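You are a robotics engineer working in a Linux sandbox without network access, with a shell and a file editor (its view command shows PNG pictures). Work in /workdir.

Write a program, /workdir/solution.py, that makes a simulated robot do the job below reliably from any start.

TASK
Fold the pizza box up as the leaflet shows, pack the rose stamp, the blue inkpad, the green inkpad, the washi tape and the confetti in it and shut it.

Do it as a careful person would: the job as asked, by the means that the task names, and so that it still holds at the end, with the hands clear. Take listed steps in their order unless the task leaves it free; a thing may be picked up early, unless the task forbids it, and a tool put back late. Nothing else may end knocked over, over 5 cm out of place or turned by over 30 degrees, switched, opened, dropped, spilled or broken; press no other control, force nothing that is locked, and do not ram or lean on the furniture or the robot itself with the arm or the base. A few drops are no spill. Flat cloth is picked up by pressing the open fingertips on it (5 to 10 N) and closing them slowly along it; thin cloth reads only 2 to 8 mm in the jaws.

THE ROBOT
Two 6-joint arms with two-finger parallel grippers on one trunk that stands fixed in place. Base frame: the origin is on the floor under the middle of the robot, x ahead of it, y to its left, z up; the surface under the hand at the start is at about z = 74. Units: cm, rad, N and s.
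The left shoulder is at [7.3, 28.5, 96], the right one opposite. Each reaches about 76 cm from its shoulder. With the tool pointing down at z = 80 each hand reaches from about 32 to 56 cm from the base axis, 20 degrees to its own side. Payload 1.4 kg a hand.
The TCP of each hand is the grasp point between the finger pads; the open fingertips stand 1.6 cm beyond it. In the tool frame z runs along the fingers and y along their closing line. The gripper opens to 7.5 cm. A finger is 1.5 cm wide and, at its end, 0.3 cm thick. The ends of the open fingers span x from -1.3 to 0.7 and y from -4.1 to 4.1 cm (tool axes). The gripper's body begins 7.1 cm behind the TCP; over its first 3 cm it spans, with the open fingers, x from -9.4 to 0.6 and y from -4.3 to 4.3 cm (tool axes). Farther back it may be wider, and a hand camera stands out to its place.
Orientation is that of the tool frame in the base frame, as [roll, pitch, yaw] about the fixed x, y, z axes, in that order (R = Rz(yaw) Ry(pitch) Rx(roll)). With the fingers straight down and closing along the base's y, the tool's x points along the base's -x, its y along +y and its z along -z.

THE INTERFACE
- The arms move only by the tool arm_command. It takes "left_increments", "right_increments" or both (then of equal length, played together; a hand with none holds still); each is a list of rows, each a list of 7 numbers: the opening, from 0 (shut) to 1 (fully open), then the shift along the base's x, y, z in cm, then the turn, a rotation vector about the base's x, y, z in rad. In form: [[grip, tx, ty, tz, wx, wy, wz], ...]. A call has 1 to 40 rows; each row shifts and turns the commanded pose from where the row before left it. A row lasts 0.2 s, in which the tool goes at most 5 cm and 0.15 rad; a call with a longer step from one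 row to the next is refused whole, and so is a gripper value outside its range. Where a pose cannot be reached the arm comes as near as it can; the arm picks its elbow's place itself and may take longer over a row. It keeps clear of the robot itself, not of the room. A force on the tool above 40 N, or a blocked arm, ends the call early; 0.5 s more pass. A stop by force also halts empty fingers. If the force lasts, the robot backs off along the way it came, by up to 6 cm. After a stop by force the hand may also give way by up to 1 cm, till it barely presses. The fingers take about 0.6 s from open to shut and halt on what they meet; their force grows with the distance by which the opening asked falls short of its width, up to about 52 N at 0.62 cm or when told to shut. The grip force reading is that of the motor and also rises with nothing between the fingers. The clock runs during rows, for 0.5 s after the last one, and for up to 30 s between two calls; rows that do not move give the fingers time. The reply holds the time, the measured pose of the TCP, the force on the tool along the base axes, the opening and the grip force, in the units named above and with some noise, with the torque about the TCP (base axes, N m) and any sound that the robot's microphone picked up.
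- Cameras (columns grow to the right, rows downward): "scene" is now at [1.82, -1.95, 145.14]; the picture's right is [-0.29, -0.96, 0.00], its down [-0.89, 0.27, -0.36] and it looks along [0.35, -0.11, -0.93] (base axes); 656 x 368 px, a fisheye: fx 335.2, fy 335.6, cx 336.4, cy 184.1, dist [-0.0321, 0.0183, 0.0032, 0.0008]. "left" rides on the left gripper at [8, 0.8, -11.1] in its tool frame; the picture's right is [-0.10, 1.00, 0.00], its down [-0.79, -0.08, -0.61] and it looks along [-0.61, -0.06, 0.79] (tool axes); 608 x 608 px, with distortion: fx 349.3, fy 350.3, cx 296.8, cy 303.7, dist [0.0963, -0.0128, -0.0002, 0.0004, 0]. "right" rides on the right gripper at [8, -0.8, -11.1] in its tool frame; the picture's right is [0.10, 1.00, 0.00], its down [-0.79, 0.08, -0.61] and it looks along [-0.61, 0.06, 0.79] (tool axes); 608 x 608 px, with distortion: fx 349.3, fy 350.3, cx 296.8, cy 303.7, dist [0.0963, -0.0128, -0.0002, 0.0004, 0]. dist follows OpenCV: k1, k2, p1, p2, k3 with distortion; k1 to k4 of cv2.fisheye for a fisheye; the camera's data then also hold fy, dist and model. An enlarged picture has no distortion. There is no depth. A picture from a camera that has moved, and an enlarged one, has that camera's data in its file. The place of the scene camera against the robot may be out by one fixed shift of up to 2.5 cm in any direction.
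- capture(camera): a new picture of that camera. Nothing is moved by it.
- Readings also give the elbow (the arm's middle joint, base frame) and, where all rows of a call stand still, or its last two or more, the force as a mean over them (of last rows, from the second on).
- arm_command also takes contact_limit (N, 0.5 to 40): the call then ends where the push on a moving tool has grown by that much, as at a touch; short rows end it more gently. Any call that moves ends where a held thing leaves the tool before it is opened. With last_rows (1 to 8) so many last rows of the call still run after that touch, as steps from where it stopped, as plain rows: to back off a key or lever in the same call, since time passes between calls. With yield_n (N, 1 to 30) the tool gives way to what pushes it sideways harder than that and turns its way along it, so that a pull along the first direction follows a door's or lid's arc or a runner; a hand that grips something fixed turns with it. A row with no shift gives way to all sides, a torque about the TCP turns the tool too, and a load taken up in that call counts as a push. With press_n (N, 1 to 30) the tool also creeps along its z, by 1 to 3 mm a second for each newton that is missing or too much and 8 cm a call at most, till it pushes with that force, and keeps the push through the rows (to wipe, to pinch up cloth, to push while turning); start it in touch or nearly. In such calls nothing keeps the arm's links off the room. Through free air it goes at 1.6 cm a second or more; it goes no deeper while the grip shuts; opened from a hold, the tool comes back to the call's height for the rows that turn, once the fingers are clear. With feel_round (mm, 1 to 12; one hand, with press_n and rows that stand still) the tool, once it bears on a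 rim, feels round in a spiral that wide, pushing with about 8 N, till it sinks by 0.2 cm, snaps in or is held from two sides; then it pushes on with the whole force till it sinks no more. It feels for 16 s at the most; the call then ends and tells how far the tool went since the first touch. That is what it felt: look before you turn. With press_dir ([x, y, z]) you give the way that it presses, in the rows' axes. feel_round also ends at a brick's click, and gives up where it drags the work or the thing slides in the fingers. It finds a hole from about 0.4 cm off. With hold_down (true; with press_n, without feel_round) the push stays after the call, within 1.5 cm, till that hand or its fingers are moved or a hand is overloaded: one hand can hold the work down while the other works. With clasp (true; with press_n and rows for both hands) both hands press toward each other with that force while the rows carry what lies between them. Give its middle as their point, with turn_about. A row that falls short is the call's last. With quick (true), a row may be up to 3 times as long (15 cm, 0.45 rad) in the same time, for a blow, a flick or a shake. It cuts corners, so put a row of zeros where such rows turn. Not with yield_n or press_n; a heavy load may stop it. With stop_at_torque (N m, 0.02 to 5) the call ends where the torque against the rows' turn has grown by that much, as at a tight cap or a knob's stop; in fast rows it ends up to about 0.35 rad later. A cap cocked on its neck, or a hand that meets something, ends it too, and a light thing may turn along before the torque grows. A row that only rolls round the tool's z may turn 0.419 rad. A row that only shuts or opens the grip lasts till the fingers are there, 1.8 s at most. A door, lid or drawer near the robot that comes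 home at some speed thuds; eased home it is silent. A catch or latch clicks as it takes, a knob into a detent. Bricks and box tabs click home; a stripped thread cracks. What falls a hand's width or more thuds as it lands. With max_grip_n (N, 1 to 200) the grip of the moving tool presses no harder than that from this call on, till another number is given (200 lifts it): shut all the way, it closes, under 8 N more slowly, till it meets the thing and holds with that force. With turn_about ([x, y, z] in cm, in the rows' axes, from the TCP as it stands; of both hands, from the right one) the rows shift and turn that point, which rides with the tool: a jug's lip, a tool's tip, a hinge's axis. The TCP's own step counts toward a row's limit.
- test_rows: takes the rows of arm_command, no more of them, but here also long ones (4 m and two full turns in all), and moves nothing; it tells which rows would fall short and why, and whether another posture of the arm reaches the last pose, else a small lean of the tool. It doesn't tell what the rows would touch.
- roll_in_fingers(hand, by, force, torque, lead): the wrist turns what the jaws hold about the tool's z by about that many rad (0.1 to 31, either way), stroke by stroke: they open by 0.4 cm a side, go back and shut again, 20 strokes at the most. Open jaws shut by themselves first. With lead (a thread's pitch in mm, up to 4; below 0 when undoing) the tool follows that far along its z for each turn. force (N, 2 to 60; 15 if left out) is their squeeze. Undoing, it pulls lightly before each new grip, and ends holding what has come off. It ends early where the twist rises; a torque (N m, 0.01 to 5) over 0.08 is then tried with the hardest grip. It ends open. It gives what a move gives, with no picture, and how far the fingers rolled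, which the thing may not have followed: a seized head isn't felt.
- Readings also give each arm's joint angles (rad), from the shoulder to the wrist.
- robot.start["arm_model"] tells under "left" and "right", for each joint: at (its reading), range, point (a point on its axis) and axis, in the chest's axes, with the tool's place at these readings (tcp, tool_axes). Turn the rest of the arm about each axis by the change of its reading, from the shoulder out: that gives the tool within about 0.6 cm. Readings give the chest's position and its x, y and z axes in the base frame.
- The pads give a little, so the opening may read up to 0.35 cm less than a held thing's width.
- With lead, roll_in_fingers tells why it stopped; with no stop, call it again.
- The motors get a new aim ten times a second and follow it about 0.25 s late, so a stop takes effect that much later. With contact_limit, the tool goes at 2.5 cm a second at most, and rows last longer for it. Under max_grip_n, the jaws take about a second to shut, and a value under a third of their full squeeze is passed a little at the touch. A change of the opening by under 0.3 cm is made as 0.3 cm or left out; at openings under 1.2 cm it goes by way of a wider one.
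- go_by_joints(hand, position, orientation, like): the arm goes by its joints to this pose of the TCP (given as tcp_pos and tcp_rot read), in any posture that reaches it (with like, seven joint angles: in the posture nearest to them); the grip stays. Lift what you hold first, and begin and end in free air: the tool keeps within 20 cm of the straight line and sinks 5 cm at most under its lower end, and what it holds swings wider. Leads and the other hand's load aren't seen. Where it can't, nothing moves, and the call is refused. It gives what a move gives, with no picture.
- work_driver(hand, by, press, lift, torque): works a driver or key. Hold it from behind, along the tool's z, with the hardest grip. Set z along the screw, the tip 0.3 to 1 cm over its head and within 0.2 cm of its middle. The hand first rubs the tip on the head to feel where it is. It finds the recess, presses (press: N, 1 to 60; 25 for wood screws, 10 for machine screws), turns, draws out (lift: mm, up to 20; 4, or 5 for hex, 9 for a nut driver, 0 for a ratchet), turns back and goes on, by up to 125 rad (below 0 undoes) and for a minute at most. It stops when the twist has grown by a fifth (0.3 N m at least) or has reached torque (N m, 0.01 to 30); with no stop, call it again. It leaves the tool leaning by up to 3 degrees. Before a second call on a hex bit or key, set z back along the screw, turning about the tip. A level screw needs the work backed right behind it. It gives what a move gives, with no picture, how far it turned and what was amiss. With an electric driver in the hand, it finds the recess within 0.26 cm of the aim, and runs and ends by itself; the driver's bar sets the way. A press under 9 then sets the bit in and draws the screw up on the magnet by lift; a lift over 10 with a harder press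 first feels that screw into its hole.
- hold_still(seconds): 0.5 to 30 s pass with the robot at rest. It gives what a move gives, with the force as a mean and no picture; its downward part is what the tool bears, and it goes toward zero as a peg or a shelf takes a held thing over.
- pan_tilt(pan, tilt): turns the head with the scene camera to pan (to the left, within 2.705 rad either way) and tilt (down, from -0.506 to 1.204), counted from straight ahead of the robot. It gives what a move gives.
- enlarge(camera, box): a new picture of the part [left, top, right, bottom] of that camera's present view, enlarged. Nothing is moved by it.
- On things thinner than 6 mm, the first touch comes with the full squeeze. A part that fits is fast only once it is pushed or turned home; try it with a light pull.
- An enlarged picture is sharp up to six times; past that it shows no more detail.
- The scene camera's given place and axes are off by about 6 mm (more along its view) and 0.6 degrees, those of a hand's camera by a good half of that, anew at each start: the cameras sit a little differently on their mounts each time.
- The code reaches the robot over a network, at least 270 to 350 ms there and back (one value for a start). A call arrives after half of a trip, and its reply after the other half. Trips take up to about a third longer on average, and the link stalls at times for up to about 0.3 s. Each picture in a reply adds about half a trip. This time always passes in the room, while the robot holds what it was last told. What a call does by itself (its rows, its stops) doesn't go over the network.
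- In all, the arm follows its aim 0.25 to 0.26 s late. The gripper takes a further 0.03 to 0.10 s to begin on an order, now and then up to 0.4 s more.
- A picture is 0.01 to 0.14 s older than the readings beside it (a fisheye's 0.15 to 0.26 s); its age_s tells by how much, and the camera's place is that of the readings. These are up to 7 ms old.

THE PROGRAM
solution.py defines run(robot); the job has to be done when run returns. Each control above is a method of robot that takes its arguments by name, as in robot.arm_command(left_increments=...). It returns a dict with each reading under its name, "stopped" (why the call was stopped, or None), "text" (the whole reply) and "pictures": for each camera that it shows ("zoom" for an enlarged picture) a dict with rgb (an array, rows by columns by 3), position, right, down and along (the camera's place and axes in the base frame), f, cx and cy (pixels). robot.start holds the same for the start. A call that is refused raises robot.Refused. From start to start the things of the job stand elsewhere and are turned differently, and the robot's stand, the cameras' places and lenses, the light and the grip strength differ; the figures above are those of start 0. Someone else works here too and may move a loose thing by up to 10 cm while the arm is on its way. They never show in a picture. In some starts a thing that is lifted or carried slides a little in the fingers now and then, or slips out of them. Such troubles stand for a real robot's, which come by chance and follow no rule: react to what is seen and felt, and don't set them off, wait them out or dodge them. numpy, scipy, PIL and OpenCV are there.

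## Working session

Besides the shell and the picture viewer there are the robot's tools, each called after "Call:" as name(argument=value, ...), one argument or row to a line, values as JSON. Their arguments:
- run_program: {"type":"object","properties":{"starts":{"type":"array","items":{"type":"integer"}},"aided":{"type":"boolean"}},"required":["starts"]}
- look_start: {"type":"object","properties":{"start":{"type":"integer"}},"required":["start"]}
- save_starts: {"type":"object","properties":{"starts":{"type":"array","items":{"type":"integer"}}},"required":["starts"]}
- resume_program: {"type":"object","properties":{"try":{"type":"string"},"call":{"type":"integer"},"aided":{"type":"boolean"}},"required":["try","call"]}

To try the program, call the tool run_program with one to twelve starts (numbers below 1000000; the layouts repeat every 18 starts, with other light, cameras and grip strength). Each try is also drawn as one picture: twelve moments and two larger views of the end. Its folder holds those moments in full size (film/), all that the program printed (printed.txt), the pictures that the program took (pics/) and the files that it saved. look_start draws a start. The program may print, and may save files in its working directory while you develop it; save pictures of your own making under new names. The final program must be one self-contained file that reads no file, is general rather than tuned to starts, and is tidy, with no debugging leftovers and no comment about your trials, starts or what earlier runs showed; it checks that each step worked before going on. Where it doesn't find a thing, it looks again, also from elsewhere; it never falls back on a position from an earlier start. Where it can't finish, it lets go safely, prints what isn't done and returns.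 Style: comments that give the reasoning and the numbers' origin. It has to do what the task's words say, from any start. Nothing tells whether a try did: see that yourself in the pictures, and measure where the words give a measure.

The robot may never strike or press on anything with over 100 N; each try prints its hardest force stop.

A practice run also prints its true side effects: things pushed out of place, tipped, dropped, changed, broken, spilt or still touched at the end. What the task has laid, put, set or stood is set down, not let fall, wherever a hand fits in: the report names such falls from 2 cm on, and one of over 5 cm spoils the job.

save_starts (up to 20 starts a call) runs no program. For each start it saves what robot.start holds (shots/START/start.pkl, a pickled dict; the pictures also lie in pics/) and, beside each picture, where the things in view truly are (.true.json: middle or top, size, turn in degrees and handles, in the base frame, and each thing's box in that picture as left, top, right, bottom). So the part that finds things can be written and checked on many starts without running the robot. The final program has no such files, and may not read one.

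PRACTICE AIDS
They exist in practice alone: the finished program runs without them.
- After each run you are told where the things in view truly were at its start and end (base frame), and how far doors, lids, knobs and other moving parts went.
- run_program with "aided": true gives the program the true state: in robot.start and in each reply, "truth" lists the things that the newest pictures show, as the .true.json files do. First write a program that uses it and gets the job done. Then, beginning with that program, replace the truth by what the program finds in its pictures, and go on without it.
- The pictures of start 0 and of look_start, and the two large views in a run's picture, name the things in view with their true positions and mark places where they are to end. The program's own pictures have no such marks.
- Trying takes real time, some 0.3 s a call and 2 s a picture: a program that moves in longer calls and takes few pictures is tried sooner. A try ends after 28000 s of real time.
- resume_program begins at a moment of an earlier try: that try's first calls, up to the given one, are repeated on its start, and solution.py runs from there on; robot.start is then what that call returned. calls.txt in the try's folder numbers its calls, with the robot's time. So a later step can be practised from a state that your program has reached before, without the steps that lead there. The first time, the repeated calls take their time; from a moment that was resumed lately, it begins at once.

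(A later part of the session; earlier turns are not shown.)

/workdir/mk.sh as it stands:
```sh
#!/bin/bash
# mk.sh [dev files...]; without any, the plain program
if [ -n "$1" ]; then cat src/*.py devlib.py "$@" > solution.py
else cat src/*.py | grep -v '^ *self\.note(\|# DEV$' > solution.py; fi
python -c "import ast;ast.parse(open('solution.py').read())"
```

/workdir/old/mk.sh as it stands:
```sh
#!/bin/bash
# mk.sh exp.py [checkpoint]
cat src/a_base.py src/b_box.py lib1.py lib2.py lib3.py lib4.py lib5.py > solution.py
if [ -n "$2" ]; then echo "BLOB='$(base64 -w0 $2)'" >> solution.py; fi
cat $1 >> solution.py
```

```bash
cd /workdir; cat src/h_crease.py
```

```text
# ---------------------------------------------------------------- breaking creases

class Creaser(Eyes):
    """Slides the box about, and breaks the creases of panels that lie flat on the table.

    The card springs back: folded to an angle, it stays at about 0.6 of it less 7 degrees. So a
    panel that is to stand upright has to be folded nearly flat onto its neighbour first."""

    def approach(self, hand, name, strokes, styles, height=6.0, others=()):
        """Choose the style (side, lean, shift, and what else the strokes take) in which the hand works
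        at a crease most easily, hover over the first stroke and look. Gives the section as now seen."""
        def section(style):
            return Section(self.belief.place, name, *style[:3])

        def poses(style):
            first, *rest = strokes(section(style), *style[3:])
            return [raised(first, height), first, *rest]

        style = self.choose(hand, styles, poses, others=others)
        self.note("style", name, style, LAST_EASE[0])
        self.hover(hand, lambda: poses(style)[0])
        return (section(style), *style[3:])

    def hover(self, hand, pose_now, squeeze=40):
        """Go to a pose that depends on the box's place, and look; again if that showed it elsewhere."""
        for _ in range(3):
            self.travel(hand, pose_now(), squeeze)
            self.look(hand)
            if np.linalg.norm(pose_now().tip - self.pose(hand).tip) < 1.5:
                return
        raise Trouble(f"the {hand} hand doesn't get over its work")

    def land(self, hand, pose):
        """Come down gently on the card or table, learn its height from the touch, then press in full."""
        share = 4 / np.linalg.norm(pose.force)
        self.move(hand, raised(pose, 1.2), step=2)
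        # In free air, a push that is asked for would take the hand aside as well as down.
        self.move(hand, raised(pose, 0.1), pose._replace(force=share * pose.force, moment=share * pose.moment),
                  step=0.45, hold=1)
        tip = self.pose(hand).tip
        self.note("touch", tip - pose.tip)
        if abs(tip[2] - pose.tip[2]) > 0.9:
            raise Trouble(f"the {hand} hand met no surface where it should have")
        self.belief.touch(hand, self.posture[hand].q, tip, pose.tip[2])
        self.move(hand, pose, hold=1)

    def take_off(self, hand, pose, height=7.0):
        """Ease off a pressing pose before rising, so that nothing is dragged along."""
        self.move(hand, raised(pose, 0.6), raised(pose, height), step=3)

    def misfit(self, places, best):
        """How badly the box, as it is now folded, would lie at each of these places (x, y, yaw).

        By the arms' joint ranges, both hands take all their poses with its middle near the best
        point and the lid straight to the left. But its low parts, and the finger that has yet to get at the
        edge of each flat panel, must be clear of the other things; and it must not tip off the table."""
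        belief = self.belief
        card = Shape((0, 0, 0), belief.angles).points()
        needs = [card[card[:, 2] < TABLE + 3, :2], [(0, -8.5 if belief.fixed.any() else -11)]]
        for name, (middle, inward, width) in SECTIONS.items():
            if belief.angle(name) < 18 and name != "back":
                finger = middle - np.array(inward) * (13.7 if name == "front" else width + 1.5)
                needs.append([finger + off * np.array(inward[::-1]) for off in (-2, 2)])

        def field_at(field, points):
            c, s = np.cos(places[:, 2:]), np.sin(places[:, 2:])
            u, v = np.transpose(points)
            x, y = places[:, :1] + c * u - s * v, places[:, 1:2] + s * u + c * v
            return Table.lookup(field, np.stack([x, y], -1)).min(1)

        crowded = np.maximum(1.0 - field_at(self.table.free, np.vstack(needs)), 0)
        hanging = np.maximum(1.0 - field_at(self.table.inside, [(-8.1, -7), (-8.1, 25), (0, -20)]), 0)
        off = (places - (*best, -0.03)) / (1.2, 3.0, 0.06)
        return dots(off, off) + (6 * crowded) ** 2 + (3 * hanging) ** 2

    def carry(self, name, goal):
        """Take a raised side wall between the jaws and draw the box to another place (x, y, yaw)."""
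        def strokes(cut, depth, tilt):
            return [self.astride(cut.at(place), 90 + tilt, tilt, CARD, depth, shut=True)
                    for place in np.linspace(self.belief.place, goal, 4)]

        tilts = (0,) if self.belief.fixed.any() else (-20, -12, -8) if self.belief.angle(name) < 48 else (-12, -20, 0)
        cut, depth, tilt, _ = self.take_edge(name, strokes, self.styles(*zip(tilts, tilts)))
        poses = strokes(cut, depth, tilt)
        self.belief.loosen(3, 10)
        self.move("left", *[raised(pose, 0.3) for pose in poses], poses[-1], step=1.5, hold=1)
        self.belief.put_box(goal)
        self.belief.expect(name, max(self.belief.angle(name), 40), 8)
        self.release(cut.at(goal), tilt, depth)

    def settle(self, *best):
        """Move the box to the best place for the work, unless it has no wall yet to be taken by or lies nearly
        as well already: within 6 cm sideways, or half of that once the robot has cut a move short."""
        belief = self.belief
        places = corners(np.arange(35, 44, 0.5), np.arange(7, 33, 0.75), np.arange(-0.2, 0.15, 0.04))
        for _ in range(2):
            misfit = self.misfit(np.vstack([belief.place, places]), best or (40, 15))
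            goal = places[misfit[1:].argmin()]
            walls = [name for name in self.sides_by_reach(min(belief.place[0], goal[0])) if belief.angle(name) >= 18]
            there = (np.abs(goal - belief.place) < (0.7, 0.7, 0.05)).all()
            if not walls or there or misfit[0] < misfit.min() + (1 if self.shy else 4):
                return
            self.note("settle", belief.place, misfit[0], goal, misfit.min())
            self.carry(walls[0], goal)
            self.inspect()

    @staticmethod
    def sides_by_reach(x):
        """The two side walls of a box this far ahead, the handier one first."""
        return ("sideL", "sideR") if x > 38 else ("sideR", "sideL")

    @staticmethod
    def styles(*extras):
        """Ways to hold the hand at a crease, the plainest first; extras are tried at each of them."""
        return [(side, lean, 0.0, *extra) for extra in extras or [()]
                for lean in (0, 12, -12, 24, -24) for side in (1, -1)]

    def lift(self, name):
        """Raise a flat panel's edge a little. One finger pins the card at the crease, the other
        closes on the panel's cut edge, and the hand tilts about the pinning finger."""
        def pinning(cut, tilt, gap, x):
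            # That finger has to hold against the squeeze by friction, so it presses hard and a little inward.
            # But with over 11 N across the hand the wrist would yield so far that the arm counts as blocked.
            press = min(18, (10 if name.endswith("R") else 13) / (sin(tilt) + 0.2 * cos(tilt)))
            return cut.jaws(tilt, gap, inner=(x, CARD), on_inner=(0.2 * press, -press))

        def strokes(cut, tilt):
            return [cut.jaws(-1.7, WIDE, inner=(1.0, CARD), on_inner=(0, -12), on_outer=(0, -6)),
                    pinning(cut, tilt, 4.5, 0)]

        styles = sorted(self.styles((40,), (33,), (27,)), key=lambda style: abs(style[1]) > 20)
        cut, tilt = self.approach("left", name, strokes, styles)
        self.land("left", strokes(cut, tilt)[0])
        gap = self.grip("left", 0, 14, hold=6)
        self.note("lift", gap, cut.fingers(self.pose("left"), gap), tilt, cut.lean)
        self.belief.expect(name, max(self.belief.angle(name), 0.4 * tilt), 7)
        self.belief.loosen(0.5, 2)
        if gap < 3:
            raise Trouble("the finger slid over the card's edge")
        x = cut.fingers(self.pose("left"), gap)[0][0]
        # The jaws go on closing as the pinning finger slips to the crease and the edge creeps up the pad.
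        way = [pinning(cut, t, g, x) for t, g in np.linspace((0, gap), (tilt, gap - 0.4), 6)]
        way += [way[-1], cut.jaws(tilt, gap - 0.4, inner=(x, CARD), on_inner=(0, -3))]
        self.move("left", *[pose._replace(gap=min(gap, cut.width) - 0.9) for pose in way], hold=1)
        held = self.posture["left"].gap
        self.note("lifted", held, cut.fingers(self.pose("left"), held), self.reply["left_contact_force"])
        self.move("left", *[cut.jaws(t, g, inner=(x, z)) for t, g, z in (
            (tilt, held + 0.4, 0.45), (tilt, gap, 1.15), (tilt, WIDE, 2), (tilt / 2, WIDE, 7))], squeeze=40)

    @staticmethod
    def astride(cut, angle, tilt, gap, depth, back=0.0, shut=False):
        """The outer finger reaches this far past the edge of a panel at an angle, and stands back from it."""
        x, z = along_panels((cut.width, angle)) - depth * ray(90 + tilt) - back * face(90 + tilt)
        return cut.jaws(tilt, gap, outer=(x, max(z, 0.25)), shut=shut)

    def take_edge(self, name, strokes_after, styles, others=()):
        """Take a panel whose edge is off the table between the jaws. They lean outward, so that
        the outer finger gets under the edge and the panel stands up as they shut."""
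        def depth(cut, tilt):
            return np.clip((cut.width * sin(self.belief.angle(name)) - 0.3) / cos(tilt), 1.2, 2.0)

        def strokes(cut, tilt, *more):
            return [self.astride(cut, self.belief.angle(name), tilt, 6, depth(cut, tilt), 1),
                    *strokes_after(cut, depth(cut, tilt), *more)]

        cut, tilt, *more = self.approach("left", name, strokes, styles, 5, others)
        angle, deep = self.belief.angle(name), depth(cut, tilt)
        between = min(angle - tilt, 80)  # the angle between the panel and the pads

        def gap(between):
            return deep * cos(between) / sin(between) + 0.2

        sinking = [self.astride(cut, angle, tilt, 6, d, 1) for d in (-0.5, *(deep - np.linspace(1.2, 0, 4)))]
        self.move("left", *sinking, self.astride(cut, angle, tilt, min(gap(between) + 1, 6), deep, 0.4), step=1.5)
        closing = [self.astride(cut, b + tilt, tilt, gap(b), deep) for b in np.linspace(between, 62, 4) if between < 62]
        self.move("left", *closing, self.astride(cut, 78 + tilt, tilt, 0.5, deep, shut=True),
                  self.astride(cut, 90 + tilt, tilt, CARD, deep, shut=True), step=1, hold=3)
        self.belief.loosen(0.7, 3)
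        self.note("pinch", self.posture["left"].gap, tilt, more, cut.lean)
        if not 0.07 < self.posture["left"].gap < 0.5:
            raise Trouble("the jaws missed the card")
        return (cut, deep, tilt, *more)

    def release(self, cut, tilt, depth):
        """Open the jaws round a panel that they hold, and draw them off it. The outer finger gives
        it room to spring back, or it would shove the box away."""
        spring = max(cut.width * (cos(self.belief.angle(cut.name)) - cos(90 + tilt)), 0)
        for reach, hold in ((depth, 2), (depth - 5, 0)):
            pose = self.astride(cut, 90 + tilt, tilt, 3.4 + spring, reach, 1.9)
            self.move("left", pose._replace(tip=pose.tip - spring * cut.plane[0]), hold=hold, beyond=0.6)
        self.belief.loosen(1, 4)

    def bend(self, name):
        """Take a raised panel by its edge and fold it some 35 degrees past upright."""
        def holding(cut, depth, *tilts):
            return [self.astride(cut, 90 + tilt, tilt, CARD, depth, shut=True) for tilt in tilts]

        styles = self.styles((-20, 38), (-12, 38), (-20, 32), (-12, 32), (-8, 27))
        cut, depth, start, tilt = self.take_edge(name, holding, styles)
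        self.move("left", *holding(cut, depth, *np.linspace(start, tilt, 7)[1:]))
        self.note("bent")
        self.belief.expect(name, 0.6 * (90 + tilt) - 12, 8)
        # Let go of while bent, the card would shove the box away.
        self.move("left", *holding(cut, depth, *np.linspace(tilt, start, 5)[1:]))
        self.release(cut, start, depth)

    def nip(self, name, angle, force, spare):
        """Fold a standing panel nearly flat. The inner finger pins the card just beyond where the
        panel's edge will come down, and the outer one closes in and presses the panel over."""
        def reach(cut):
            return float(np.clip(WIDE - 0.6 - cut.width * cos(self.belief.angle(name)), 3.0, cut.width + spare))

        def pressing(cut, pin, angle, push):
            outer = along_panels((0.57 * pin, angle), off=-CARD / 2)
            push = push * face(angle)
            return cut.span((pin, 0.3), outer, on_inner=(-push[0], -14 - push[1]), on_outer=push)

        def opened(cut, pin, tilt):
            return cut.jaws(tilt, WIDE - (tilt - 8) / 10 * pin / 5, inner=(pin, 0.2), on_inner=(0, -14))

        def strokes(cut):
            return [opened(cut, reach(cut), 8), pressing(cut, reach(cut), 120, 0)]

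        cut, = self.approach("left", name, strokes, self.styles(), height=7)
        pin = reach(cut)
        angle = min(angle, 165 - 10 * (cut.width - pin))  # else the edge would meet the inner finger
        self.land("left", opened(cut, pin, 8))
        way = [opened(cut, pin, tilt) for tilt in (8, 14, 21, 27)]
        way += [pressing(cut, pin, 120, 0), pressing(cut, pin, 138, 1)]
        self.move("left", *way[1:], pressing(cut, pin, angle - 8, force / 2), hold=1)
        self.move("left", pressing(cut, pin, angle, force), hold=2)
        self.note("nip", pin, angle, force, cut.lean)
        self.belief.expect(name, 0.6 * angle - 10, 7)
        self.move("left", pressing(cut, pin, 150, 0), *way[::-1])
        self.take_off("left", way[0])
        self.belief.loosen(0.5, 2)

    def crease(self, name, least, over=150):
        """Work on a panel till it stands by itself at the least angle, folding it over to another.

        The hand leans outward at times, so near panels need room before the robot, and far ones reach."""
        nips = 0
        for _ in tries_until(lambda: self.belief.angle(name) >= least - 0.8 * nips, 24, f"the {name} doesn't stay up"):
            angle = self.belief.angle(name)
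            self.note("angle", name, angle)
            try:
                self.settle(38 if name.endswith("R") else 40, 15)
                if angle < 18:
                    self.lift(name)
                elif angle < 48:
                    self.bend(name)
                else:
                    self.nip(name, over + 3 * min(nips, 3), 5 + min(nips, 4), 0.1 + 0.15 * min(nips, 3))
                    nips += 1
            except Trouble as trouble:
                self.belief.expect(name, self.belief.angle(name), 20)
                self.recover(trouble)
            self.inspect()
        self.note("angle", name, self.belief.angle(name))

    def let_go(self):
        """Open the jaws a little and draw the hands up from whatever they are at."""
        for hand in sorted(HANDS, key=lambda hand: -self.pose(hand).tip[2]):
            here = self.pose(hand)._replace(gap=min(WIDE, self.posture[hand].gap + 2))
            if np.linalg.norm(self.things() - here.tip, axis=1).min() < 6:
                way = (TABLE + 9 - here.tip[2]) * UP if here.tip[2] < TABLE + 6 else -4 * here.R[:, 2]
                rising = [Pose(here.tip + share * way, here.R, min(WIDE, here.gap + 2 * share))
                          for share in (0.25, 0.5, 0.75, 1)]
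                for poses in ([here], rising, rising[-1:]):
                    try:
                        self.move(hand, *poses, step=2, hold=2, squeeze=40, beyond=math.pi)
                    except Trouble as trouble:
                        print(f"while letting go: {trouble}")

    def recover(self, trouble):
        print(f"trying again: {trouble}")
        self.belief.loosen(1, 4)
        self.let_go()

    def attempt(self, work, *what):
        """Try a piece of work, and look at what has come of it."""
        try:
            work(*what)
        except Trouble as trouble:
            self.recover(trouble)
        self.inspect()
```

```bash
cd /workdir; ./mk.sh; cmp solution.py w/final_112a.py && echo same; python unused.py | grep -v spacing; awk 'length>120' solution.py; rm -rf w/src_112; cp -r src w/src_112
```

```text
same
DEV 0
note( 0
LAST 0
trial 0
earlier 0
truth 0
```

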